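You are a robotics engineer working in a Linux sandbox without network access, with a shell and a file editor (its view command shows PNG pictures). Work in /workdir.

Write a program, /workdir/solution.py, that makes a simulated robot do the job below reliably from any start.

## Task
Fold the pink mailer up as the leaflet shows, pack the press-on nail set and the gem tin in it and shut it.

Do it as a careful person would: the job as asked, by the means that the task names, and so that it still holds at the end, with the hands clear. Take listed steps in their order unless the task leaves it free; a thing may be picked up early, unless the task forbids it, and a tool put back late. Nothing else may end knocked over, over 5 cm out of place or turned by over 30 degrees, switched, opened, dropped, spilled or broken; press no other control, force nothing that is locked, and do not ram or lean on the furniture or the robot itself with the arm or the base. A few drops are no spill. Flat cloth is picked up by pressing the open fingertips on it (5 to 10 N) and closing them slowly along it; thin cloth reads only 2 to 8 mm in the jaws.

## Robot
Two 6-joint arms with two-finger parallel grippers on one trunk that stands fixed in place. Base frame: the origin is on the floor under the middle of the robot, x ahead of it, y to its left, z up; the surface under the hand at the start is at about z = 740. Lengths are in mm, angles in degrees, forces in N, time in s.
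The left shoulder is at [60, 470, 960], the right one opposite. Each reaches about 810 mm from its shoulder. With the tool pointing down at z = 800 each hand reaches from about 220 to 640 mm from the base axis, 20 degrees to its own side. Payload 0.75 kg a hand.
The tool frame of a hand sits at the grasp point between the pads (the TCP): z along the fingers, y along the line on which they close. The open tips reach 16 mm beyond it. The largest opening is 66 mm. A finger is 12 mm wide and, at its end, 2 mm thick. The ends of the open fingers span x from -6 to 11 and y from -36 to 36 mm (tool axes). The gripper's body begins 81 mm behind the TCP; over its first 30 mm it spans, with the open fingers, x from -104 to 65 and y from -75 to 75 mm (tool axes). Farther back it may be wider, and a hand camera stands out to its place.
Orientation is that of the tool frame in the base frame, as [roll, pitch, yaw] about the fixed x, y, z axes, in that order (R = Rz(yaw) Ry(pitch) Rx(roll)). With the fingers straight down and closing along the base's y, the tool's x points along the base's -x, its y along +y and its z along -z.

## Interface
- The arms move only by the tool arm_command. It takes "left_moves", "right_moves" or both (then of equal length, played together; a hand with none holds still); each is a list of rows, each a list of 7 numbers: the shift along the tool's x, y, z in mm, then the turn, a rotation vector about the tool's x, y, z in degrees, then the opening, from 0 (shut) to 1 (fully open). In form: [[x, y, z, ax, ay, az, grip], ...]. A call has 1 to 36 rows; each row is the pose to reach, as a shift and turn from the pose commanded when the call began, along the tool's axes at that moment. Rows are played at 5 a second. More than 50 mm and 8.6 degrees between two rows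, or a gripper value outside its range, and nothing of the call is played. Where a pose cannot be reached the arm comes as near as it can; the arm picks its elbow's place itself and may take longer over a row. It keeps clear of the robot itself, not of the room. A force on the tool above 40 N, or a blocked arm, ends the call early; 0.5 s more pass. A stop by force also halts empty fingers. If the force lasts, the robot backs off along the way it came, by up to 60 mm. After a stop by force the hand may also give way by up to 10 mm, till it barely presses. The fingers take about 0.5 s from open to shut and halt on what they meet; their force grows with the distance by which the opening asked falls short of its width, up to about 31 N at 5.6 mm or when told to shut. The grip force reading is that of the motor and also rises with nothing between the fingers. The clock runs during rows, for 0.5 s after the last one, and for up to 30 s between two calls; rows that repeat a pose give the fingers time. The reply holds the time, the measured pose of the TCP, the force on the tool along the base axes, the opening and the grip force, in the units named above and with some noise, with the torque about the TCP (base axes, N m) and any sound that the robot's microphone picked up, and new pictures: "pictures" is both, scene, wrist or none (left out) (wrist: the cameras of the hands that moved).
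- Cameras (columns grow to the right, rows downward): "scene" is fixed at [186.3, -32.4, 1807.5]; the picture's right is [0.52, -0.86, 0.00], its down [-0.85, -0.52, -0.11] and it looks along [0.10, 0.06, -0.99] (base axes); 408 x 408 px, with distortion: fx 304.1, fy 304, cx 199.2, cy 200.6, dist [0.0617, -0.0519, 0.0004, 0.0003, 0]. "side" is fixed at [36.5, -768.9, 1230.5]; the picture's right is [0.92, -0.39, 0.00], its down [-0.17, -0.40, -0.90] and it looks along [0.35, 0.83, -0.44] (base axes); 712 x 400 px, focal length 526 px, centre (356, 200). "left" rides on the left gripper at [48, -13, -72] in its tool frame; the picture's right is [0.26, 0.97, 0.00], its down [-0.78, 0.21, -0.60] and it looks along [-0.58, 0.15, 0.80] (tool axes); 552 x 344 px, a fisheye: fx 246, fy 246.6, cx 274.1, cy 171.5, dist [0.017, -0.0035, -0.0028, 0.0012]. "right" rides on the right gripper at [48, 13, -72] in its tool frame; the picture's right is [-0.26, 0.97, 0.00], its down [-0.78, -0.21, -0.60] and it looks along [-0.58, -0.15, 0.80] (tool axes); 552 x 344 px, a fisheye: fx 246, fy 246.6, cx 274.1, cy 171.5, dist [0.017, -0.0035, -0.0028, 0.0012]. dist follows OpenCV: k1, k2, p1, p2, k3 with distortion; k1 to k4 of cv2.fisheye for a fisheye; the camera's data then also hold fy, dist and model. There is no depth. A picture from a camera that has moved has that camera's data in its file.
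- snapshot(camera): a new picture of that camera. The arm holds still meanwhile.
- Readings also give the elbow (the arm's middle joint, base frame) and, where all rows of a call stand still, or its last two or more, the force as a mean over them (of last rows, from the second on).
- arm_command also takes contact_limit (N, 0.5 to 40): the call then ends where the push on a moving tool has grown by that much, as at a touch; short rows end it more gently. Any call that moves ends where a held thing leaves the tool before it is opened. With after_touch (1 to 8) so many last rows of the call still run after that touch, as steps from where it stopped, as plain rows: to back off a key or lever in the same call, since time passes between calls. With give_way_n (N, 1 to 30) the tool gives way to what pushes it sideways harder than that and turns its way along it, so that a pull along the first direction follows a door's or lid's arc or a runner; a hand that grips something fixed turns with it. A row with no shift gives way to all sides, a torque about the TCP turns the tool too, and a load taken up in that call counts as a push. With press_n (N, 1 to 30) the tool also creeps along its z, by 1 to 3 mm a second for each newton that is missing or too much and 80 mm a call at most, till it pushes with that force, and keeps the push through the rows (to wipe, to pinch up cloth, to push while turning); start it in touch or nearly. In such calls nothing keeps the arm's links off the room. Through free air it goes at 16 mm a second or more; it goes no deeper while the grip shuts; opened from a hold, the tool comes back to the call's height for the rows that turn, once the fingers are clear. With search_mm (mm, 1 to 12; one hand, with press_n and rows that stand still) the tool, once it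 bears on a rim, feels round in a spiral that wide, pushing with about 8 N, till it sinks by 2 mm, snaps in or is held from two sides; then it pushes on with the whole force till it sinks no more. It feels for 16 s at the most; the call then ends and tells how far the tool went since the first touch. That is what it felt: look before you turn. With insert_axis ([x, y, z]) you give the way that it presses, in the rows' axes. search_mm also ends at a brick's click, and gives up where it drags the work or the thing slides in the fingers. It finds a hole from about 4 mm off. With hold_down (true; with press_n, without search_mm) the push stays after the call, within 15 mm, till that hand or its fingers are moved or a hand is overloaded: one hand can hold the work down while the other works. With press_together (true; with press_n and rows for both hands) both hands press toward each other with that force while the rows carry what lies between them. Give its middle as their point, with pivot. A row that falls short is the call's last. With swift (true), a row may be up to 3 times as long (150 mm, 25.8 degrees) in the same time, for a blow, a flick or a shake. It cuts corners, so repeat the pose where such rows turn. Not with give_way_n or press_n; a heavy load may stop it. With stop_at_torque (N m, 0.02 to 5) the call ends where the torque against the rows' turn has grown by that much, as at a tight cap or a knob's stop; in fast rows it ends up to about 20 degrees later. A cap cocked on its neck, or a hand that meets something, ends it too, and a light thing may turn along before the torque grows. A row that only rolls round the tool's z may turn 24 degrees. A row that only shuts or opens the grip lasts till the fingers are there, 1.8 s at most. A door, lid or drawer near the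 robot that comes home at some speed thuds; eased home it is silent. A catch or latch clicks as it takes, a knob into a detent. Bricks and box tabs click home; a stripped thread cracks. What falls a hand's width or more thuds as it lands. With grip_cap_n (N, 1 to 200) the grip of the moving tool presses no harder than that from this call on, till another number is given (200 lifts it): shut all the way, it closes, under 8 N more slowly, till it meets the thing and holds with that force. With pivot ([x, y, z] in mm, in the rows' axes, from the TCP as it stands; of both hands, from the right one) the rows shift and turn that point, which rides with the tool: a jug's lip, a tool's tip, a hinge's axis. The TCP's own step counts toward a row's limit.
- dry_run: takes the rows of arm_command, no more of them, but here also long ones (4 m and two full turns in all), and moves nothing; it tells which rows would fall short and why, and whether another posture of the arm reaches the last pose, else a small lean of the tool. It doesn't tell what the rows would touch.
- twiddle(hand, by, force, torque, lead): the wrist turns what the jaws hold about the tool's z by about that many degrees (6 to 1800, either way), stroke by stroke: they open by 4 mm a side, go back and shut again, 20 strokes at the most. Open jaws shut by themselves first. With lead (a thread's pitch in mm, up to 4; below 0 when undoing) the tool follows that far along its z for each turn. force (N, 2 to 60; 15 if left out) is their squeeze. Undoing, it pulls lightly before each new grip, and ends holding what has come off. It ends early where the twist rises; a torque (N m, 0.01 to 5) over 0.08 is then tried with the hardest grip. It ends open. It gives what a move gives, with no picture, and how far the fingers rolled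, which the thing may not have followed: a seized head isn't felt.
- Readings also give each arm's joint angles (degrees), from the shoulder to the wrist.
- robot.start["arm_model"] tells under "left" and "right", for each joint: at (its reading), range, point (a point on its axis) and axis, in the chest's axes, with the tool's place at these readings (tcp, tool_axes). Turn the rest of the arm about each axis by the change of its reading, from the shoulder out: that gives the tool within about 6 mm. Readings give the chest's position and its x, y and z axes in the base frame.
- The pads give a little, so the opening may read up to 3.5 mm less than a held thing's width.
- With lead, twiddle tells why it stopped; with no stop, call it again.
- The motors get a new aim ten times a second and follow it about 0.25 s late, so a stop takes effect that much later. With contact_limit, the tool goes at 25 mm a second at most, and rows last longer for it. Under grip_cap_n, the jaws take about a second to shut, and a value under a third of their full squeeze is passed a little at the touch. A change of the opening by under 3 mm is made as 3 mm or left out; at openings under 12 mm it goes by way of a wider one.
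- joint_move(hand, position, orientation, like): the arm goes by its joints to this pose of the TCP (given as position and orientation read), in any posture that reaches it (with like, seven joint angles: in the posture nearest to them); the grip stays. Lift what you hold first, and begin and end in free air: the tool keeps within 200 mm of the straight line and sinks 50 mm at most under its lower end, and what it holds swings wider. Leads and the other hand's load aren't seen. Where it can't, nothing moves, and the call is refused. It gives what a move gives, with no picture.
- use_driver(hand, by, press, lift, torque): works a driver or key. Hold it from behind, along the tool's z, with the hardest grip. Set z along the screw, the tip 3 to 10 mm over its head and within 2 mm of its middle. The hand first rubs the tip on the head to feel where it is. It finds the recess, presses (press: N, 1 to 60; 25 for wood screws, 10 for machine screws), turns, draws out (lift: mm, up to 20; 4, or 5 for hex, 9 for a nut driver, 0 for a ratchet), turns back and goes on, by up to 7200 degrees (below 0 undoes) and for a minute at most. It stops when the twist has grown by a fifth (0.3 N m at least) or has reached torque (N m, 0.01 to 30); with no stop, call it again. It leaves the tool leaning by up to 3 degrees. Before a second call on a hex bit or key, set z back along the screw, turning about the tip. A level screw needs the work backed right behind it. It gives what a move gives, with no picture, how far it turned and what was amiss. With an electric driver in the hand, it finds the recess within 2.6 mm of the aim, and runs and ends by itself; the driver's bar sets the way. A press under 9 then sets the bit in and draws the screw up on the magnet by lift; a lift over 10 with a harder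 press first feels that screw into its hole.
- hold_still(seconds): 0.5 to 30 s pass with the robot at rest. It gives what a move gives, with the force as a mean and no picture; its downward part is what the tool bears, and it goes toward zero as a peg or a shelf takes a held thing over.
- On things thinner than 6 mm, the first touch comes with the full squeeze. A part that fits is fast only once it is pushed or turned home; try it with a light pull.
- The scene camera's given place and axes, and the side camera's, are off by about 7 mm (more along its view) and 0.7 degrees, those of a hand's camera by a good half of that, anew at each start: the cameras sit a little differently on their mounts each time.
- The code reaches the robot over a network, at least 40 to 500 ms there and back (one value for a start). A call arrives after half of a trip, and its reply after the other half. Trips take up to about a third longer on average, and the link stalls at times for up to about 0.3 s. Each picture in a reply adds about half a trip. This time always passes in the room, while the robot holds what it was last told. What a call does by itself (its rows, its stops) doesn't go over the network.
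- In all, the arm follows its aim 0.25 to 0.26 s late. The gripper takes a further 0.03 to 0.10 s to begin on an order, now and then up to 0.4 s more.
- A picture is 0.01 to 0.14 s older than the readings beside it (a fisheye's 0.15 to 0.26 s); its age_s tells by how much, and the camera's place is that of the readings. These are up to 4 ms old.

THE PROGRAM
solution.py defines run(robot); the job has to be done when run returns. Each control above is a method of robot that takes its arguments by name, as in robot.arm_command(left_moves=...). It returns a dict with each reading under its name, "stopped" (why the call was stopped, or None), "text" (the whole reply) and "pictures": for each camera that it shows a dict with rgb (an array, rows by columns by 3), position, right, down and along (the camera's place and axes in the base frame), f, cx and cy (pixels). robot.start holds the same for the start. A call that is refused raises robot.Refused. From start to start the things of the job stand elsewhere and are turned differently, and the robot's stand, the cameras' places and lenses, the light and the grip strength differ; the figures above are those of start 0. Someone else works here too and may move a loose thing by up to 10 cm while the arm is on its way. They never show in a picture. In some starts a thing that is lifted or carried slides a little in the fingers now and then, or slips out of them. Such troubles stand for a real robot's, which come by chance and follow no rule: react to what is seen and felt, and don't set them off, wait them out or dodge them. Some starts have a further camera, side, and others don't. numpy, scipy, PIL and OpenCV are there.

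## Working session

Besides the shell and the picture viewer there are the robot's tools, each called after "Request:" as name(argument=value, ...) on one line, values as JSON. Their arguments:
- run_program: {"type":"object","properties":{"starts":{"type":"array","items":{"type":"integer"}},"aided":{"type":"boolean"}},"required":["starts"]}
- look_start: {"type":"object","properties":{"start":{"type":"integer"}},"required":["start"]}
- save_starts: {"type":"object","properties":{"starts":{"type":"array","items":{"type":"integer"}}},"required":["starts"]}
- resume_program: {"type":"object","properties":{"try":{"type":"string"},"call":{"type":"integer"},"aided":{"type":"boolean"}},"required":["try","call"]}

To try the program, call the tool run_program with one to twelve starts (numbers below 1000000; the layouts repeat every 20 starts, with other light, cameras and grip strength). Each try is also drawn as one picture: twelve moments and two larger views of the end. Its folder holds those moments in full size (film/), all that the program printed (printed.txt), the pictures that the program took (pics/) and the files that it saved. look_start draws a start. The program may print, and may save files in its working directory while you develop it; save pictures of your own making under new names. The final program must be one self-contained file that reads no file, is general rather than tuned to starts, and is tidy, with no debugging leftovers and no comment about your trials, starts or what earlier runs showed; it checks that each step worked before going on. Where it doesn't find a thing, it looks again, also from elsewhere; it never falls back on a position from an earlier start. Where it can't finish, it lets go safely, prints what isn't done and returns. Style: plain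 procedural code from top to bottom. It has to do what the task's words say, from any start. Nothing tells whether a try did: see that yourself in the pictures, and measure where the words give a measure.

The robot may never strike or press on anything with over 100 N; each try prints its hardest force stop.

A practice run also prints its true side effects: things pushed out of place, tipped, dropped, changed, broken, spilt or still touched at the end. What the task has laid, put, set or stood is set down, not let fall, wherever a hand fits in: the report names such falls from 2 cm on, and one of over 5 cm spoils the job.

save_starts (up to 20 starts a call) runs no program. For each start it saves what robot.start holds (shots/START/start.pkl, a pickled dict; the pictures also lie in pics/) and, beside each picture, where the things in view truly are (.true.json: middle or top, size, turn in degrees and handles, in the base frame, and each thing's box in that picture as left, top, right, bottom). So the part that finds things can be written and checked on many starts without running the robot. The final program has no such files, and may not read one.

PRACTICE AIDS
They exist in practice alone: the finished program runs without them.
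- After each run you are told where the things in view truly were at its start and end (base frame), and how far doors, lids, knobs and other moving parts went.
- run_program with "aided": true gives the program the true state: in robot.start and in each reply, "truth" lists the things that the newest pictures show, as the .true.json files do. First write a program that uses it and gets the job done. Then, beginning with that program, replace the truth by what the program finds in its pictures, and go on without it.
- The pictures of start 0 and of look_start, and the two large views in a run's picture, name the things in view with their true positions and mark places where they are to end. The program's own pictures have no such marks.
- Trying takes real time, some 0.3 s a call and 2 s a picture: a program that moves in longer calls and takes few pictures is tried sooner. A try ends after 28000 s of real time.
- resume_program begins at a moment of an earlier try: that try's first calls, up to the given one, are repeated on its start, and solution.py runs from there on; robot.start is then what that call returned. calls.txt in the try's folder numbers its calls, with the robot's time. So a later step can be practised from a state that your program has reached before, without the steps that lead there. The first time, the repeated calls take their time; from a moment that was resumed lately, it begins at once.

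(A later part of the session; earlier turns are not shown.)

```bash
cd /workdir && ls && cat lib0.py mail.py lib2.py
```

```text
cal0.py
e1.py
e10.py
e11.py
e12.py
e13.py
e14.py
e15.py
e16.py
e17.py
e18.py
e19.py
e2.py
e20.py
e21.py
e22.py
e23.py
e24.py
e25.py
e3.py
e4.py
e5.py
e6.py
e7.py
fit0.py
fit3.pkl
g.py
geom.py
jt.py
kin.py
lib0.py
lib1.py
lib2.py
lib3.py
lib4.py
mail.py
mk
outl.npz
outl.py
p1.py
pics
runs
shots
solution.py
start0
stiff.py
tail.py
tools.py
v
vw.py
import numpy as np, cv2, pickle, time, os
from scipy.spatial.transform import Rotation as Rot
np.set_printoptions(precision=1, suppress=True, linewidth=200)
S = {}
HANDS = ('left', 'right')
SG = {'right': 1, 'left': -1}
KP = np.array([85, 265, 227, 78, 60, 15.])
FRIC = np.array([0.3, 0.6, 0.45, 0.25, 0.25, 0.3])
SAG = np.array([0, -0.25, 0.15, 0, 0, 0])
def log(*a):
    with open('log.txt', 'a') as f: print(*a, file=f)
def rpy(o): return Rot.from_euler('xyz', o, degrees=True).as_matrix()
def rv(v): return Rot.from_rotvec(np.asarray(v, float), degrees=True).as_matrix()
def torv(R): return Rot.from_matrix(R).as_rotvec(degrees=True)
def V(*a): return np.array(a, float)
def unit(v): return np.asarray(v, float) / np.linalg.norm(v)
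def cs(a): return np.cos(np.radians(a)), np.sin(np.radians(a))
def Ry(a): c, s = cs(a); return np.array([[c, 0, s], [0, 1, 0], [-s, 0, c]])
def Rz(a): c, s = cs(a); return np.array([[c, -s, 0], [s, c, 0], [0, 0, 1]])
def Rx(a): c, s = cs(a); return np.array([[1, 0, 0], [0, c, -s], [0, s, c]])
DOWN = Ry(180)
def tilted(az, tilt, spin=0):
    c, s = cs(az)
    return rv(tilt * V(s, -c, 0)) @ Rz(spin) @ DOWN
def chain(h, q):
    s = SG[h]; sh = V(60, -470 * s, 960.2)
    A = Rz(s * q[0]); B = A @ Ry(q[1]); el = sh + B @ [59.55, 0, 300]; C = B @ Ry(q[2]); w = el + C @ [0, 0, 300]; D = C @ Rz(s * q[3]); R = D @ Ry(q[4]) @ Rz(s * q[5])
    return w + R @ [0, 0, 199.75], R, np.array([sh, sh, el, w, w, w]), np.array([[0, 0, s], A[:, 1], A[:, 1], s * C[:, 2], D[:, 1], s * R[:, 2]])
def fk(h, q): return chain(h, q)[:2]
def ik(h, p, R):
    s = SG[h]; w = p - R @ [0, 0, 199.75] - [60, -470 * s, 960.2]
    a = np.degrees(np.arctan2(w[1], w[0])); L1 = np.hypot(59.55, 300); off = np.arctan2(59.55, 300)
    e = np.arccos(np.clip((w @ w - L1 * L1 - 300 ** 2) / (600 * L1), -1, 1)); q3 = np.degrees(e + off)
    q1 = np.degrees(np.arctan2(np.hypot(w[0], w[1]), w[2]) - np.arctan2(300 * np.sin(e), L1 + 300 * np.cos(e)) - off)
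    M = (Rz(a) @ Ry(q1 + q3)).T @ R
    return np.r_[s * a, q1, q3, np.degrees([s * np.arctan2(M[1, 2], M[0, 2]), np.arccos(np.clip(M[2, 2], -1, 1)), s * np.arctan2(M[2, 1], -M[2, 0])])]
CAL={'right':(V(-0.03,0,0,1.78,-3.27,1.72),V(.34,.74,-.78),V(-5.8,-5.5,4.8)),'left':(V(-0.2,-0.3,-0.31,1.33,0.57,-0.34),V(-.43,.22,.02),V(-.3,.5,1))}
C0=V(350,0,740)
def true_of(h,q):
    dq,br,bt=CAL[h]; p,R=fk(h,q+dq); B=rv(br); return B@(p-C0)+C0+bt,B@R
def joints_for(h,p,R):
    dq,br,bt=CAL[h]; B=rv(br); return ik(h,B.T@(p-C0-bt)+C0,B.T@R)-dq
def pose(h, r=None):
    r = r or S['r']
    return np.array(r[h + '_position'], float), rpy(r[h + '_orientation'])
def init(robot, state=None):
    S['robot'] = robot; S['r'] = robot.start; S['n'] = 0; S['T'] = {}
    S['cmd'] = {h: pose(h) for h in HANDS}
    S['aim'] = {}
    for h in HANDS:
        p, R = true_of(h, ik(h, *pose(h))); S['aim'][h] = dict(p=p + R @ V(4, 0, 18), R=R, g=min(1, robot.start[h + '_opening'] / 66), f=0, F=np.zeros(3))
    S['lag'] = {h: np.zeros(6) for h in HANDS}; S['q'] = {h: ik(h, *pose(h)) for h in HANDS}
    if state:
        import glob
        d = pickle.load(open(glob.glob('/workdir/runs/%03d_*/log.pkl' % state[0])[0], 'rb'))
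        S.update([e[1] for e in d if e[1]['n'] == state[1]][-1])
    S['log'] = []; note(robot.start); keep('start', robot.start)
def keep(tag, r):
    import copy
    S['log'].append((tag, copy.deepcopy({k: v for k, v in S.items() if k not in ('log', 'robot', 'r')}), {**{k: v for k, v in S['r'].items() if k != 'pictures'}, **r}))
def note(r):
    for t in r.get('truth', []) or []: S['T'][t['name']] = t
def call(name, **kw):
    r = getattr(S['robot'], name)(**kw); S['n'] += 1
    if 'left_position' in r: S['r'] = r
    note(r); keep(name, r)
    return r
def setM(x,y,a): S['M']=(Rz(a),V(x,y,740))
def W(p, R, g, f=0, F=(0, 0, 0), n=None):
    """tip of finger f (-1, 0, 1) at p in the mailer frame, pushing with F"""
    MR, Mt = S['M']; R = MR @ R
    return dict(p=MR @ V(*p) + Mt - R @ V(0, f * g * 33, 0), R=R, g=g, f=f, F=MR @ V(*F), n=n)
def steps(h, wps, step, astep):
    a = S['aim'][h]; out = []
    for b in wps:
        v = torv(a['R'].T @ b['R'])
        k = b['n'] or max(1, int(np.ceil(max(np.linalg.norm(b['p'] - a['p']) / step, np.linalg.norm(v) / astep, np.linalg.norm(b['F'] - a['F']) / 3))))
        for u in np.arange(1, k + 1) / k:
            out.append(dict(b, R=a['R'] @ rv(v * u), **{key: a[key] + (b[key] - a[key]) * u for key in ('p', 'F', 'g')}))
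        a = b
    return out
def command(h, a):
    q = joints_for(h, a['p'] - a['R'] @ V(4, 0, 18), a['R'])
    if (q[4] < 12 or q[2] < 30 or abs(q[5]) > 170 or abs(q[3]) > 170 or q[1] > 68) and S.get('warned') != S['n']: S['warned'] = S['n']; log('WARN', S['n'], h, q)
    S['lag'][h] = np.clip(S['lag'][h] + (q - S['q'][h]) / 0.4, -1, 1); S['q'][h] = q; S['aim'][h] = a
    p, R, pts, ax = chain(h, q); at = p + R @ V(4, a['f'] * a['g'] * 33, 18)
    tau = np.sum(ax * np.cross((at - pts) / 1000, a['F']), 1)
    return fk(h, q + S['lag'][h] * FRIC + SAG + np.degrees(tau / KP))
def between(a, b):
    turn = {h: torv(a[h][1].T @ b[h][1]) for h in HANDS}
    k = int(max(max(np.linalg.norm(b[h][0] - a[h][0]) / 49, np.linalg.norm(turn[h]) / 8.4) for h in HANDS)) + 1
    return [{h: (a[h][0] + (b[h][0] - a[h][0]) * u, a[h][1] @ rv(turn[h] * u), b[h][2]) for h in HANDS} for u in np.arange(1, k + 1) / k]
def go(left=None, right=None, step=30, astep=6, pictures='none', **kw):
    seq = {h: steps(h, w or [dict(S['aim'][h], n=1)], step, astep) for h, w in (('left', left), ('right', right))}
    path = [{h: (*command(h, s[min(i, len(s) - 1)]), s[min(i, len(s) - 1)]['g']) for h, s in seq.items()} for i in range(max(len(s) for s in seq.values()))]
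    while path:
        rows = []; which = []
        for i, row in enumerate(path):
            new = between(rows[-1] if rows else S['cmd'], row); rows += new; which += [i] * len(new)
        args = {}; n = min(36, len(rows))
        for h in HANDS:
            p0, R0 = S['cmd'][h]; part = [row[h] for row in rows[:n]]
            if dict(left=left, right=right)[h] or np.linalg.norm(part[-1][0] - p0) > 0.2:
                args[h + '_moves'] = [[float(x) for x in np.r_[R0.T @ (p - p0), torv(R0.T @ R), np.clip(g, 0, 1)]] for p, R, g in part]; S['cmd'][h] = part[-1][:2]
        r = call('arm_command', pictures=pictures if n == len(rows) else 'none', **args, **kw)
        short = [l for l in r['text'].split('\n') if 'out of reach' in l]
        if r['stopped']: S['cmd'] = {h: pose(h) for h in HANDS}
        if r['stopped'] and 'left the tool' in r['stopped']:
            path = path[which[int(r['stopped'].split('row ')[1].split()[0]) - 1]:]; log('left tool', S['n'])
            continue
        if r['stopped'] or short:
            log('STOPPED', S['n'], (r['stopped'] or '')[:90], [l[:10] + l[58:] for l in short])
            for h, w in (('left', left), ('right', right)):
                if w: S['cmd'][h] = pose(h); S['q'][h] = ik(h, *pose(h)); p, R = true_of(h, S['q'][h]); S['aim'][h] = dict(S['aim'][h], p=p + R @ V(4, 0, 18), R=R, F=np.zeros(3))
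            break
        path = path[which[n]:] if n < len(rows) else []
    return r
def snap(c): return call('snapshot', camera=c)
def dump(): pickle.dump(S['log'], open('log.pkl', 'wb'))
def tip(h,f=None):
    f = S['aim'][h]['f'] if f is None else f
    MR,Mt=S['M']; p,R=true_of(h,ik(h,*pose(h))); return MR.T@(p+R@V(4,f*S['r'][h+'_opening']/2,18)-Mt)
def miss(h):
    p,R=true_of(h,ik(h,*pose(h))); return S['M'][0].T@(p+R@V(4,0,18)-S['aim'][h]['p'])
def angles():
    ks=['front wall','back wall','lid','tuck flap']+[a+' '+b for a in ('left','right') for b in ('outer wall','wall top','inner wall','front ear','back ear','lid wing')]
    return ' '.join('%s=%.0f'%(''.join(w[0] for w in k.split()),S['T']['pink mailer '+k]['now']) for k in ks if 'pink mailer '+k in S['T'] and abs(S['T']['pink mailer '+k]['now'])>1.5)
def fm(v): return '('+' '.join('%.0f'%x for x in v)+')'
def st(tag='',hands=HANDS):
    r=S['r']; m=S['T'].get('pink mailer',{})
    log(S['n'],tag,*[h[0].upper()+fm(tip(h))+'e'+fm(miss(h))+'F'+fm(S['M'][0].T@r[h+'_force']) for h in hands],'|',angles(),'|',fm(m.get('centre',[])),m.get('yaw'),m.get('tilt') or '',*[l for l in r['text'].split('\n') if 'sound' in l or 'hear' in l])
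def look(*cams):
    for c in cams or ('side','scene'): snap(c)
def sync():
    look('scene'); m=S['T']['pink mailer']; setM(m['centre'][0],m['centre'][1],m['yaw']+90)
# panels: parent, hinge point, hinge axis (positive = folding up), outline in the flat blank
def mirror(pts): return [(x, -y) for x, y in pts]
def both(pts): return pts + mirror(pts[::-1])
PANELS = {'floor': (None, None, None, both([(-51.5, 87), (51.5, 87)])),
          'front': ('floor', (-51.5, 0), (0, 1, 0), both([(-102, 3), (-111, 13), (-111, 84), (-51.5, 84)])),
          'back': ('floor', (51.5, 0), (0, -1, 0), both([(51.5, 84), (110.7, 84)])),
          'lid': ('back', (110.7, 0), (0, -1, 0), both([(110.7, 77), (210, 77)])),
          'tuck': ('lid', (210, 0), (0, -1, 0), both([(210, 72.5), (243, 72.5), (254, 69), (260.5, 60), (263, 50)]))}
for s in (1, -1):
    for name, parent, y, pts in (
            ('fear', 'front', 85, [(-55, 85), (-107.5, 85), (-107.5, 108), (-93, 133), (-55, 133)]),
            ('bear', 'back', 85, [(55, 85), (107.5, 85), (107.5, 108), (93, 133), (55, 133)]),
            ('outer', 'floor', 88.3, [(-52.5, 88.3), (52.5, 88.3), (52.5, 147.2), (-52.5, 147.2)]),
            ('top', ('outer', s), 147.2, [(-50, 147.2), (50, 147.2), (50, 154.1), (-50, 154.1)]),
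            ('inner', ('top', s), 154.1, [(-48.5, 154.1), (48.5, 154.1), (45.5, 212), (-45.5, 212)]),
            ('wing', 'lid', 77, [(112, 77), (113, 82), (123.5, 103), (133, 112.5), (151, 125.3), (160, 127.5), (184.5, 127.5), (201, 82), (202, 77)])):
        PANELS[name, s] = (parent, (0, s * y), (s, 0, 0), pts if s > 0 else mirror(pts))
def panel(name, A):
    """rotation and shift that take a panel from the flat blank to its place at the fold angles A"""
    parent, at, axis, _ = PANELS[name]
    if parent is None: return np.eye(3), np.zeros(3)
    R0, t0 = panel(parent, A); R = rv(A.get(name, 0) * V(*axis)); c = V(*at, 1.5)
    return R0 @ R, R0 @ (c - R @ c) + t0
def on(name, A, p):
    R, t = panel(name, A); return R @ V(*p) + t
def qof(h, a): return joints_for(h, a['p'] - a['R'] @ V(4, 0, 18), a['R'])
def shifted(w, d, **kw): return dict(w, p=w['p'] + S['M'][0] @ V(*d), F=np.zeros(3), n=None, **kw)
def backed(w, d, **kw): return dict(w, p=w['p'] - w['R'][:, 2] * d, F=np.zeros(3), n=None, **kw)
def pushing(w, F, n=None): return dict(w, F=S['M'][0] @ V(*F), n=n)
def swing(h, a, b):
    """from a to b with the joints turning evenly"""
    qa, qb = qof(h, a), qof(h, b); n = int(np.ceil(abs(qb - qa).max() / 12)) + 1; out = []
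    for u in np.arange(1, n + 1) / n:
        p, R = true_of(h, qa + (qb - qa) * u); p = p + R @ V(4, 0, 18); p[2] = max(p[2], min(a['p'][2], b['p'][2]))
        out.append(dict(b, p=p, R=R, g=a['g'] + (b['g'] - a['g']) * u, F=np.zeros(3), n=None))
    return out
def over(h, w, z=90):
    a = S['aim'][h]; a1 = shifted(a, (0, 0, max(0, 740 + z - a['p'][2]))); b1 = shifted(w, (0, 0, max(0, 740 + z - w['p'][2])))
    return [a1] + swing(h, a1, b1) + [w]
def hold(h, x, y, az, tilt=30, F=14, z=60, spin=0):
    w = W((x, y, 3), tilted(az, tilt, spin), 0)
    go(**{h: over(h, shifted(w, (0, 0, 15)), z)}, step=40, astep=8)
    go(**{h: [w, pushing(w, (0, 0, -F))]}, step=15)
def sync():
    look('scene'); m = S['T']['pink mailer']; setM(m['centre'][0], m['centre'][1], m['yaw'] + 90)
def fork(wall, s, a, t, az=0, u=36, w=10, g=0.1, flip=1, n0=0):
    ear = (wall[0] + 'ear', s); k = 1 if wall == 'back' else -1
    z = tilted(-90 * s + s * az, t)[:, 2]; d = panel(wall, {wall: a})[0].T @ -z
    A = {wall: a, ear: np.degrees(np.arctan2(d[2], s * d[1]))}; n = panel(ear, A)[0][:, 2] * -s * flip
    return W(on(ear, A, (k * (51.5 + u), s * (85 + w), 1.5 + n0)), np.c_[np.cross(n, z), n, z], g), A
def lift_edge(h, x, s, hinge, r, top, t=15, F=8, spin=0, tag=''):
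    R = tilted(-90 * s, t, spin); f = s if spin == 0 else -s
    def arc(a, r, F): c, sn = cs(a); return W((x, s * (hinge + r * c), 1 + r * sn), R, 1, f, F=(0, -s * F * c, -F * sn))
    go(**{h: over(h, W((x, s * (hinge + r + 12), 15), R, 1, f), 50)}, step=40, astep=8)
    go(**{h: [W((x, s * (hinge + r + 12), 1), R, 1, f, F=(0, 0, -3)), W((x, s * (hinge + r), 1), R, 1, f, F=(0, 0, -3)), W((x, s * (hinge + r), 1), R, 1, f, F=(0, -s * F, -1))]}, step=6)
    go(**{h: [arc(a, r, F) for a in range(5, top + 1, 5)]}, step=5); look(h); st(tag + ' lifted', [h])
    go(**{h: [arc(top, r, 0), arc(top - 10, r + 15, 0)]}, step=10); look(h); st(tag + ' left', [h])
def shove(wall, s, a, t, az, spin, u=42, L=14, gap=0):
    """shut fingers behind the wall, their flank on its side edge"""
    k = 1 if wall == 'back' else -1
    R = tilted(-s * (90 + az), t, -s * spin); Rw, tw = panel(wall, {wall: a}); d = Rw.T @ -R[:, 2]
    m = unit(V(0, 0, -1) + d * d[2]); p = V(k * (51.5 + u), s * 85, 0) - d * L + m * (4.5 + 0.4 * L + gap)
    if p[2] > -5 - gap: p[2] = -5 - gap
    return W(Rw @ p + tw, R, 0)
def drag(x,y):
    RL=tilted(-90,20,0); RR=tilted(90,20,0)
    go(left=[W((20,75,25),RL,0)],right=[W((20,-75,25),RR,0)])
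    go(left=[W((20,75,3),RL,0,F=(0,0,-4))],right=[W((20,-75,3),RR,0,F=(0,0,-4))],step=15)
    setM(x,y,0)
    go(left=[W((20,75,3),RL,0,F=(0,0,-4))],right=[W((20,-75,3),RR,0,F=(0,0,-4))],step=8)
    go(left=[W((20,75,40),RL,0)],right=[W((20,-75,40),RR,0)],step=15); sync(); st('dragged')
def lift(h, name, edge, R, f, top, F=8, A={}, z=50):
    """edge: point on the free edge of a flat flap"""
    _, at, axis, _ = PANELS[name]; out = np.cross((0, 0, 1), axis)
    def arc(a, r=0, F=0, dn=0):
        Rp, t = panel(name, {**A, name: a}); return W(Rp @ (V(*edge, 1) + out * r) + t, R, 1, f, F=-F * Rp @ out - V(0, 0, dn))
    go(**{h: over(h, shifted(arc(0, 12), (0, 0, 14)), z)}, step=40, astep=8)
    go(**{h: [arc(0, 12, 0, 3), arc(0, 0, 0, 3), arc(0, 0, F, 1)]}, step=6)
    go(**{h: [arc(a, 0, F) for a in range(5, top + 1, 5)]}, step=5); look(h); st(str(name) + ' lifted', [h])
    go(**{h: [arc(top), arc(top - 10, 15)]}, step=10); look(h); st(str(name) + ' left', [h])
def other(h): return 'left' if h == 'right' else 'right'
def lift(h, name, edge, R, f, top, F=9, A={}, z=50, dbg=0, up=0):
    """edge: point on the free edge of a flat flap"""
    _, at, axis, _ = PANELS[name]; out = np.cross(axis, (0, 0, 1)) * -1; o = other(h); H = S['aim'][o]
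    def arc(a, r=0, F=0, dn=0):
        Rp, t = panel(name, {**A, name: a}); return W(Rp @ (V(*edge, 1) + out * r) + t, R, 1, f, F=-F * Rp @ out + (up * Rp[:, 2] if a and F else 0) - V(0, 0, dn))
    def both(ws, **kw):
        ws = [dict(w, n=1) for w in steps(h, ws, kw.pop('step'), 6)]
        go(**{h: ws, o: [dict(H, F=H['F'] - 0.7 * w['F'] * V(1, 1, 0), n=1) for w in ws]})
    go(**{h: over(h, shifted(arc(0, 12), (0, 0, 14)), z)}, step=40, astep=8)
    go(**{h: [arc(0, 12, 0, 5), arc(0, 0, 0, 5)]}, step=6)
    if dbg: look(h, 'scene'); st('edge', [h])
    both([arc(0, 0, F, 3)], step=6)
    if dbg: look(h, 'scene'); st('push', [h])
    for part in ((2, 5), (10, 15), range(20, top + 1, 5)) if dbg else ([2, *range(5, top + 1, 5)],):
        both([arc(a, 0, F) for a in part], step=5); look(h, 'scene'); st(str(name) + ' lifted', [h])
    both([arc(top), arc(top - 10, 15)], step=10); look(h, 'scene'); st(str(name) + ' left', [h])
def under(wall, a, y=None, g=1):
    k = 1 if wall == 'back' else -1
    Rw, t = panel(wall, {wall: a}); p = V(k * 96, -(y or np.interp(a, [0, 10, 30], [92, 88, 76])), np.interp(a, [0, 10, 30, 90, 150], [3, 1, -8, -7, -6]))
    return W(Rw @ p + t, tilted(90, 55), g, -1, F=Rw[:, 2] * 3 * (a > 0))
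def calm(w): return dict(w, F=np.zeros(3))
def fork(wall, a, g=0.1, F=3.7, u=40, w=10, t=47):
    ear = (wall[0] + 'ear', -1); k = 1 if wall == 'back' else -1
    z = tilted(90, t)[:, 2]; Rw = panel(wall, {wall: a})[0]; d = Rw.T @ -z
    A = {wall: a, ear: np.degrees(np.arctan2(d[2], -d[1]))}; n = panel(ear, A)[0][:, 2]
    return W(on(ear, A, (k * (51.5 + u), -85 - w, 1.5)), np.c_[np.cross(n, z), n, z], g, F=Rw[:, 2] * F * (a > 0))
def pry(wall, top):
    k = 1 if wall == 'back' else -1; R = fork(wall, 0)['R']
    go(right=[W((k * 91, -150, 18), R, 0.7, -1), W((k * 91, -142, 4), R, 0.7, -1), W((k * 91, -102, 4), R, 0.7, -1), dict(fork(wall, 0), n=4)], step=10); look('right', 'side'); st('fork', ['right'])
    last = 0
    for a in (25, top):
        go(right=[fork(wall, b) for b in np.linspace(last, a, 6)[1:]]); look('side', 'scene'); st('a%d %.1f %.1f' % (a, S['r']['right_opening'], S['r']['right_finger_force']), ['right']); last = a
    go(right=[calm(fork(wall, top, 0.4)), calm(fork(wall, top * 0.45, 0.5))]); look('side', 'scene'); st('open', ['right'])
```

```bash
cd /workdir && cat lib3.py lib4.py e24.py e25.py tail.py mk
```

```text
def fork(wall, a, gap=None, F=1, deep=None):
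    """outer finger behind the wall where the flap hangs on it, inner finger before the flap"""
    k, u, y = (1, 115, -77) if wall == 'back' else (-1, 42, -85)
    t = np.interp(a, [0, 50, 120, 160], [47, 50, 48, 42])
    gap = gap or np.interp(a, [0, 30, 110, 150], [9, 13, 13, 20])
    deep = np.interp(a, [0, 20, 60, 120], [-8, 3, 8, 10]) if deep is None else deep
    z = tilted(90, t)[:, 2]; Rw, tw = panel(wall, {wall: a})
    n = panel(wall, {wall: min(a, 50 + a * 0.5)})[0][:, 2]; n = unit(n - z * (n @ z))
    p = Rw @ V(k * (51.5 + u), y, 0) + tw; d = z * deep
    if a > 90: d = d - Rw[:, 2] * (d @ Rw[:, 2])
    return W(p + d, np.c_[np.cross(n, z), n, z], gap / 66, -1, F=Rw[:, 2] * F * 160 / u * min(1, a / 10))
def sweep(wall, a, b, **kw): return [fork(wall, c, **kw) for c in np.linspace(a, b, int(abs(b - a) / 6) + 2)[1:]]
def enter(wall):
    x, y = (166, -77) if wall == 'back' else (-93, -85); R = fork(wall, 0)['R']
    go(right=over('right', W((x, y - 65, 18), R, 0.7, -1), 50), step=40, astep=8)
    go(right=[W((x, y - 57, 4), R, 0.7, -1), W((x, y - 17, 4), R, 0.7, -1), dict(fork(wall, 0), n=4)], step=10); look('right'); st('fork', ['right'])
def see(tag, *cams): look(*(cams or ('right', 'scene'))); st(tag, ['right'])
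def lift(h, name, edge, R, f, top, F=9, A={}, z=50):
    _, at, axis, _ = PANELS[name]; out = np.cross(axis, (0, 0, 1)) * -1; o = other(h); H = S['aim'][o]
    def arc(a, r=0, F=0, dn=0):
        Rp, t = panel(name, {**A, name: a}); return W(Rp @ (V(*edge, 1) + out * r) + t, R, 1, f, F=-F * Rp @ out - V(0, 0, dn))
    def both(ws, step):
        ws = [dict(w, n=1) for w in steps(h, ws, step, 6)]
        go(**{h: ws, o: [dict(H, F=H['F'] - 0.7 * w['F'] * V(1, 1, 0), n=1) for w in ws]})
    go(**{h: over(h, shifted(arc(0, 12), (0, 0, 14)), z)}, step=40, astep=8)
    go(**{h: [arc(0, 12, 0, 5), arc(0, 0, 0, 5)]}, step=6)
    both([arc(0, 0, F, 3)], 6)
    both([arc(a, 0, F) for a in [2, *range(5, top + 1, 5)]], 5); look(h, 'scene'); st(str(name) + ' lifted', [h])
    both([arc(top), arc(top - 10, 15)], 10); look(h, 'scene'); st(str(name) + ' left', [h])
def fork(wall, a, gap=None, F=None, deep=None):
    """outer finger behind the wall where the ear hangs on it, inner finger before the ear"""
    k, u, flip = (1, 36, -1) if wall == 'back' else (-1, 42, 1)
    t = np.interp(a, [0, 50, 120, 160], [46, 56, 56, 50] if k > 0 else [46, 50, 48, 45])
    gap = gap or np.interp(a, [0, 112, 125], [6.5, 6.5, 35])
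    deep = np.interp(a, [0, 30, 70, 112, 125], [-8, -6, 3, 3, 10]) if deep is None else deep
    F = np.interp(a, [0, 10, 110, 130, 160], [0, 1.5, 2, 5, 7]) if F is None else F
    z = tilted(90, t)[:, 2]; Rw, tw = panel(wall, {wall: a})
    n = panel(wall, {wall: np.interp(a, [0, 10, 80, 112, 160], [0, 28, 98, 118, 105])})[0][:, 2]; n = unit(n - z * (n @ z))
    p = Rw @ V(k * (51.5 + u), -85, 0) + tw; d = z * deep
    if a > 90: d = d - Rw[:, 2] * (d @ Rw[:, 2])
    y = n * flip
    return W(p + d, np.c_[np.cross(y, z), y, z], gap / 66, -flip, F=Rw[:, 2] * F)
def enter(wall):
    x = 87 if wall == 'back' else -93; w = fork(wall, 0); R, f = w['R'], w['f']
    go(right=over('right', W((x, -150, 18), R, 0.6, f), 100), step=40, astep=8)
    go(right=[W((x, -142, 4), R, 0.6, f), W((x, -102, 4), R, 0.6, f), dict(w, n=4)], step=10); look('right'); st('fork', ['right'])
def hold(h, x, y, az, tilt=30, F=14, z=60, spin=0, g=0):
    w = W((x, y, 3), tilted(az, tilt, spin), g)
    go(**{h: over(h, shifted(w, (0, 0, 15)), z)}, step=40, astep=8)
    go(**{h: [w, pushing(w, (0, 0, -F))]}, step=15)
def tk(a, y=-60, F=0.9, gap=0): return W(on('tuck', {'back': a}, (222, y, -10 - gap)), tilted(np.interp(a, [50, 160], [88, 105]), 62, 90), 0, F=panel('back', {'back': a})[0][:, 2] * F)
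def tk(a, y=-60, F=0.9, gap=0): return W(on('tuck', {'back': a}, (222, y, np.interp(a, [50, 90, 130], [-14, -9, -4]) - gap)), tilted(np.interp(a, [50, 160], [88, 105]), 62, 90), 0, F=panel('back', {'back': a})[0][:, 2] * F)
def fork(wall, a, gap=None, F=None, deep=None):
    """outer finger behind the wall where the ear hangs on it, inner finger before the ear"""
    k, u, flip = (1, 36, 1) if wall == 'back' else (-1, 42, 1)
    t = np.interp(a, [0, 50, 120, 160], [46, 57, 57, 50] if k > 0 else [46, 50, 48, 45])
    gap = gap or np.interp(a, [0, 112, 128], [7, 7, 35])
    deep = np.interp(a, [0, 30, 70, 112, 125], [-8, -4, 4, 4, 10]) if deep is None else deep
    F = np.interp(a, [0, 10, 110, 130, 160], [0, 2, 3, 5, 8]) if F is None else F
    z = tilted(90 + k * np.interp(a, [60, 90, 115, 130], [0, 8, 8, 0]), t)[:, 2]; Rw, tw = panel(wall, {wall: a})
    n = panel(wall, {wall: np.interp(a, [0, 10, 80, 112, 160], [0, 22, 90, 115, 105])})[0][:, 2]; n = unit(n - z * (n @ z))
    p = Rw @ V(k * (51.5 + u), -85, 0) + tw; d = z * deep
    if a > 90: d = d - Rw[:, 2] * (d @ Rw[:, 2])
    y = n * flip
    return W(p + d, np.c_[np.cross(y, z), y, z], gap / 66, -flip, F=Rw[:, 2] * F)
def hold(h, x, y, R, F=14, z=60, g=0):
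    w = W((x, y, 4), R, g)
    go(**{h: over(h, shifted(w, (0, 0, 15)), z)}, step=40, astep=8)
    go(**{h: [w, pushing(w, (0, 0, -F))]}, step=15)
def fork(wall, a, gap=None, F=None, deep=None, az=0, n0=0):
    """outer finger behind the wall where the ear hangs on it, inner finger before the ear"""
    k, u = (1, 37) if wall == 'back' else (-1, 42)
    t = np.interp(a, [0, 50, 120, 160], [46, 57, 57, 50] if k > 0 else [46, 50, 48, 45])
    gap = gap or np.interp(a, [0, 30, 112, 128], [10, 13, 13, 35])
    deep = np.interp(a, [0, 20, 60, 120], [-8, 2, 7, 10]) if deep is None else deep
    F = np.interp(a, [0, 10, 110, 130, 160], [0, 4.5, 4.5, 6, 9]) if F is None else F
    z = tilted(90 + k * az, t)[:, 2]; Rw, tw = panel(wall, {wall: a})
    n = panel(wall, {wall: min(a, 105)})[0][:, 2]; n = unit(n - z * (n @ z))
    p = Rw @ V(k * (51.5 + u), -85, -n0) + tw; d = z * deep
    if d @ Rw[:, 2] > 0: d = d - Rw[:, 2] * (d @ Rw[:, 2])
    return W(p + d, np.c_[np.cross(n, z), n, z], gap / 66, -1, F=Rw[:, 2] * F)
def flatten(wall, a):
    go(right=[fork(wall, a, az=6), dict(fork(wall, a, az=12, gap=4.5, deep=2), n=4), dict(fork(wall, a, az=12, gap=4.5, deep=2), n=3)]); see('flat %.1f %.1f' % (S['r']['right_opening'], S['r']['right_finger_force']), 'side', 'right')
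    go(right=[dict(fork(wall, a, az=8, gap=14), n=2)])
def flatten(wall, a):
    go(right=[fork(wall, a, az=4, deep=-3), dict(fork(wall, a, az=10, gap=5.5, deep=-5), n=4), dict(fork(wall, a, az=10, gap=5.5, deep=-5), n=2)]); see('flat %.1f %.1f' % (S['r']['right_opening'], S['r']['right_finger_force']), 'side', 'right')
    go(right=[dict(fork(wall, a, az=8, gap=14), n=2)])
def side(h): return -SG[h]
def lean(h, az, tilt, spin=0): return tilted(SG[h] * az, tilt, SG[h] * spin)
def ear(h, wall, a, e, gap=0, F=1.1, r=35):
    s = side(h); k = 1 if wall == 'back' else -1; name = (wall[0] + 'ear', s); A = {wall: a, name: e}
    az = np.interp(e, [0, 60, 150], [100, 85, 55] if k > 0 else [80, 90, 105])
    return W(on(name, A, (k * (51.5 + 22), s * (85 + r), -np.interp(e, [0, 60], [9, 5]) - gap)), lean(h, az, 45, 180), 0, F=panel(name, A)[0][:, 2] * F)
def ear(h, wall, a, e, gap=0, F=1.1, r=35):
    s = side(h); k = 1 if wall == 'back' else -1; name = (wall[0] + 'ear', s); A = {wall: a, name: e}
    R = lean(h, np.interp(e, [0, 60, 150], [100, 85, 62]), np.interp(e, [60, 150], [45, 38]), 180) if k > 0 else lean(h, np.interp(e, [0, 60, 150], [80, 90, 100]), 45, 90)
    return W(on(name, A, (k * (51.5 + 22), s * (85 + r), -np.interp(e, [0, 60], [9, 5]) - gap)), R, 0, F=panel(name, A)[0][:, 2] * F)
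def ang(n): return S['T']['pink mailer ' + n]['now']
def see(tag, *cams, h='right'): look(*(cams or (h, 'scene'))); st(tag, [h])
def fold_ear(h, wall, top=152):
    a = ang(wall + ' wall')
    go(**{h: over(h, ear(h, wall, a, 0, 12, 0, 70), 90)}, step=40, astep=8)
    go(**{h: [ear(h, wall, a, 0, 12, 0)]}, step=15); last = 0
    for e in (60, 110, top):
        go(**{h: [ear(h, wall, a, b) for b in np.linspace(last, e, 6)[1:]]}); see('%s ear %d' % (wall, e), h, 'scene', h=h); last = e
    go(**{h: [ear(h, wall, a, b, F=0) for b in range(top - 10, 60, -15)]}); go(**{h: [backed(S['aim'][h], 60)]}); see('left', h, 'scene', h=h)
def hemR(h, t, back=12): return Ry(-back) @ lean(h, 90, t, 180)
def sideA(h, a, b): s = side(h); return {('outer', s): a, ('top', s): min(b, 80 + (b - 80) * 0.1), ('inner', s): b - min(b, 80 + (b - 80) * 0.1)}
def flap(h, a, b, r, t, g, f, F=0, P=0, n=0, x=0):
    """a fingertip on the outside of the inner wall, r from its hinge"""
    s = side(h); A = sideA(h, a, b); Rp = panel(('inner', s), A)[0]
    return W(on(('inner', s), A, (x, s * (154.1 + r), n)), hemR(h, t), g, f * SG[h], F=Rp[:, 2] * F - Rp[:, 1] * s * P)
def against(h, ws, step=6, k=0.7):
    o = other(h); H = S['aim'][o]; ws = [dict(w, n=1) for w in steps(h, ws, step, 6)]
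    return go(**{h: ws, o: [dict(H, F=H['F'] * V(0, 0, 1) - k * w['F'] * V(1, 1, 0), n=1) for w in ws]})
def hem(h, b, r=38):
    w = flap(h, 90, b, r, 0, 0, -1, n=-np.interp(b, [90, 150], [1, 0])); MR, Mt = S['M']; p = MR.T @ (w['p'] - Mt)
    t = np.interp(b, [90, 130, 175], [18, 12, 0]); gap = (90 - side(h) * p[1]) / cs(t)[0]
    return W(p, hemR(h, t), gap / 66, -SG[h], F=(0, 0, -1))
def flap(h, a, b, r, t, g, f, F=0, P=0, n=0, x=0, back=12):
    """a fingertip on the outside of the inner wall, r from its hinge"""
    s = side(h); A = sideA(h, a, b); Rp = panel(('inner', s), A)[0]
    return W(on(('inner', s), A, (x, s * (154.1 + r), n)), hemR(h, t, back), g, f * SG[h], F=Rp[:, 2] * F - Rp[:, 1] * s * P)
def lift_side(h, x=20, P=5.5, top=42):
    def e(a, r=58, P=0, n=1): return flap(h, a, 0, r, 15, 1, 1, 0, P, n, x, 0)
    go(**{h: over(h, shifted(e(0, 66), (0, 0, 15)), 90)}, step=40, astep=8)
    go(**{h: [dict(e(0, 66), F=V(0, 0, -3))]}, step=5); st('down', [h]); z0 = tip(h)[2] - 0.5
    against(h, [e(0, 66, 0, z0), e(0, 58, 0, z0), dict(e(0, 58, P, z0), n=4), dict(e(0, 58, P, z0), n=2)] + [e(a, 57, P, z0) for a in (0.7, 1.5, 3, 6, *range(10, top + 1, 4))], 10); st('lifted', [h])
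    against(h, [e(top, 57), e(top - 8, 75)], 10); see('left', h=h)
def lift_side(h, x=20, P=6.3, top=42):
    s = side(h)
    def e(z, out=0, P=0):
        c = np.sqrt(123 ** 2 - z * z); return W((x, s * (89 + out + c), z), lean(h, 90, 8, 180), 1, SG[h], F=V(0, -s * c, -z * 0.6) / 123 * P)
    go(**{h: over(h, e(15, 7), 90)}, step=40, astep=8)
    go(**{h: [e(-1, 7)]}, step=4); z0 = tip(h)[2]
    against(h, [dict(e(z0 - 0.5, 0, P), n=5), dict(e(z0 + 4.5, 0, P), n=12), dict(e(22, 0, P), n=5)] + [e(z, 0, P) for z in range(30, 81, 10)], 7); see('lifted', h, h=h)
def ear(h, wall, a, e, gap=0, F=1.1, r=35, u=22):
    s = side(h); k = 1 if wall == 'back' else -1; name = (wall[0] + 'ear', s); A = {wall: a, name: e}
    R = lean(h, np.interp(e, [0, 60, 150], [100, 85, 66]), np.interp(e, [60, 150], [45, 42]), 180) if k > 0 else lean(h, np.interp(e, [0, 60, 150], [96, 98, 100]), 45, 90)
    return W(on(name, A, (k * (51.5 + u), s * (85 + r), -np.interp(e, [0, 60], [9, 5]) - gap)), R, 0, F=panel(name, A)[0][:, 2] * F)
def fold_ear(h, wall, top=146):
    a = ang(wall + ' wall')
    go(**{h: over(h, ear(h, wall, a, 0, 12, 0, 70, 26), 90)}, step=40, astep=8)
    go(**{h: [ear(h, wall, a, 0, 12, 0, u=26)]}, step=15); last = 0
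    for e in (90, top):
        go(**{h: [ear(h, wall, a + 6 * min(b / 90, 1), b, u=np.interp(b, [80, top], [26, 15])) for b in np.linspace(last, e, 8)[1:]]}); see('%s ear %d' % (wall, e), 'scene', h=h); last = e
    go(**{h: [ear(h, wall, a + 6, b, F=0, u=np.interp(b, [80, top], [8, 15])) for b in range(top - 10, 60, -15)]}); go(**{h: [backed(S['aim'][h], 60)]}); see('left', 'scene', h=h)
def roller(h, x, y, z, gap, F=0, t=50, L=25, spin=-90):
    R = lean(h, 90, t, spin); d = V(5 + 0.286 * L, 0, -L) if R[2, 0] < 0 else V(-5 - 0.49 * L, 0, -L)
    return W(V(x, side(h) * y, z) - R @ d, R, gap / 66, F=(0, 0, -F))
def roller(h, x, y, z, gap, F=0, t=58, L=20, spin=90):
    R = lean(h, np.interp(gap, [10, 50], [80, 90]), t, spin); d = V(5 + 0.286 * L, 0, -L) if R[2, 0] < 0 else V(-5 - 0.49 * L, 0, -L)
    return W(V(x, side(h) * y, z) - R @ d, R, gap / 66, F=(0, 0, -F))
def fwall(h, a, r=59.5, P=0, F=0, z=0, y=25):
    Rw, t = panel('front', {'front': a})
    return W(Rw @ V(-51.5 - r, side(h) * y, 1) + t + V(0, 0, z), Ry(-np.interp(a, [50, 140], [5, 12])) @ lean(h, 90, np.interp(a, [50, 100], [0, 10]), -90), np.interp(a, [110, 140], [1, 0.5]), -SG[h], F=Rw @ V(P, 0, F))
def bwall(h, a, r=0, P=0, F=0, z=0):
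    Rw, t = panel('back', {'back': a}); n = V(0.94, 0.34 * side(h), 0); k = np.degrees(np.arctan(0.36 * max(0, cs(a)[0])))
    p = V(193, 104 * side(h), 1) + (n * r if r > 0 else V(r, 0, 0))
    return W(Rw @ p + t + V(0, 0, z), tilted(90 * SG[h], np.interp(a, [30, 90], [0, 15])) @ lean(h, 180 - k, 6, 90 - k), 1, -SG[h], F=Rw @ (V(0, 0, F) - P * n))
def fwall(h, a, r=59.5, P=0, F=0, z=0):
    Rw, t = panel('front', {'front': a})
    return W(Rw @ V(-51.5 - r, side(h) * np.interp(a, [50, 110], [26, 45]), 1) + t + V(0, 0, z), Ry(-np.interp(a, [50, 140], [5, 10])) @ lean(h, 90, np.interp(a, [40, 110], [0, 22]), -90), np.interp(a, [110, 140], [1, 0.6]), -SG[h], F=Rw @ V(P, -side(h) * 0.15 * P, F))
def bwall(h, a, r=0, P=0, F=0, z=0):
    Rw, t = panel('back', {'back': a}); n = V(0.94, 0.34 * side(h), 0); k = np.degrees(np.arctan(0.36 * max(0, cs(a)[0])))
    p = V(193, 104 * side(h), 1) + (n * r if r > 0 else V(r, 0, 0))
    return W(Rw @ p + t + V(0, 0, z), Rx(SG[h] * np.interp(a, [30, 90], [0, 18])) @ lean(h, 180 - k, 6, 90 - k), 1, -SG[h], F=Rw @ (V(0, 0, F) - P * n))
def drag(x, y, a=0):
    def at(z, F=0): return {h: [W((20, 75 * side(h), z), lean(h, 90, 20), 0, F=(0, 0, -F))] for h in HANDS}
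    go(**at(25)); go(**at(3, 4), step=15); setM(x, y, a); go(**at(3, 4), step=8); go(**at(40), step=15); sync(); st('dragged')
def pick_edge(h, e, P, z=60):
    """e(a, out, P, dz): the fingertip at the edge"""
    go(**{h: over(h, e(0, 7, 0, 14), z)}, step=40, astep=8)
    go(**{h: [e(0, 7, 0, -2)]}, step=4); z0 = tip(h)[2] - 1
    against(h, [dict(e(0, 0, P, z0 - 0.5), n=6), dict(e(0, 0, P, z0 + 4.5), n=12)]); return z0
def main(robot):
    init(robot); setM(347,48,8.2)
    drag(382,-18,-11); drag(380,-15,-10)
    go(right=[W((60,-160,60),tilted(90,15),1)])
    hold('left',-25,15,Ry(-15)@tilted(-90,22,180),F=24,z=110); sync(); st('hold'); h='right'
    z0=pick_edge(h,lambda a,out,P,dz: bwall(h,a,out,P,z=dz),6.5); see('edge')
    against(h,[bwall(h,a,0,6.5,z=z0) for a in (3,5,8,12,16,20,25,30,35,40,45)],10); see('b45')
    against(h,[bwall(h,52,-5,3,1),bwall(h,60,-12,0,1),bwall(h,75,-20,0,1),bwall(h,90,-20,0,1),bwall(h,105,-20,0,1)],12); see('b105',h,'scene','side')
    go(right=[bwall(h,a,-20) for a in (90,75,60)]+[bwall(h,48,25)],step=15); see('rest')
    go(left=[shifted(S['aim']['left'],(0,0,0)),shifted(S['aim']['left'],(-20,60,80))],step=15); sync()
    hold('right',30,-32,lean('right',90,33,180),F=24,z=190); sync(); st('hold'); h='left'
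    z0=pick_edge(h,lambda a,out,P,dz: fwall(h,a,59.5+out,P,z=dz),11,90); see('edge',h=h)
    against(h,[fwall(h,a,59.5,11,z=z0) for a in (6,9,12,16,20,25,30,35,40,45,50)],10); see('f50',h=h)
    if ang('front wall')<20: return
    against(h,[fwall(h,56,56,5,3),fwall(h,62,50,0,3),fwall(h,75,45,0,3.5),fwall(h,90,44,0,3.5)],6); see('f90',h=h)
    against(h,[fwall(h,a,44,0,3.5) for a in range(100,147,8)]+[fwall(h,146,44,0,4)],6); see('f146',h,'scene','side',h=h)
    go(left=[fwall(h,a,44) for a in range(136,60,-10)]+[fwall(h,62,80)],step=15); see('rest',h=h)
def main(robot):
    init(robot,(29,34)); h='left'; sync()
    for t,P,y in ((5,11,26),(5,17,26),(1,14,26),(12,14,26),(5,22,22)):
        def e(z,out=0,P=0): return W((-111-out+z*z/120,y,z),Ry(-t)@lean(h,90,0,-90),1,1,F=(P,0,0))
        go(**{h: over(h, e(15,7), 30)}, step=40, astep=8)
        go(**{h: [e(-1,7)]}, step=4); z0=tip(h)[2]; out=[]
        against(h,[dict(e(z0-0.5,0,P),n=7)],k=0.5); out.append((tip(h),S['r']['left_force']))
        for z in (3,6,9,13):
            against(h,[dict(e(z0+z,0,P),n=5)],k=0.5); snap('left'); out.append((tip(h),S['r']['left_force'],ang('front wall')))
        log(t,P,'z0 %.1f'%z0,S['n'],S['T']['pink mailer']['centre'],S['T']['pink mailer']['yaw'])
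        for o in out: log('   ',o[0],fm(o[1]),*o[2:])
        against(h,[e(15),e(15,12)]); sync()
def run(robot):
    import traceback
    try: main(robot)
    except Exception: log(traceback.format_exc())
    dump()
#!/bin/sh
cat lib0.py mail.py lib2.py lib3.py lib4.py $1 tail.py > solution.py
```

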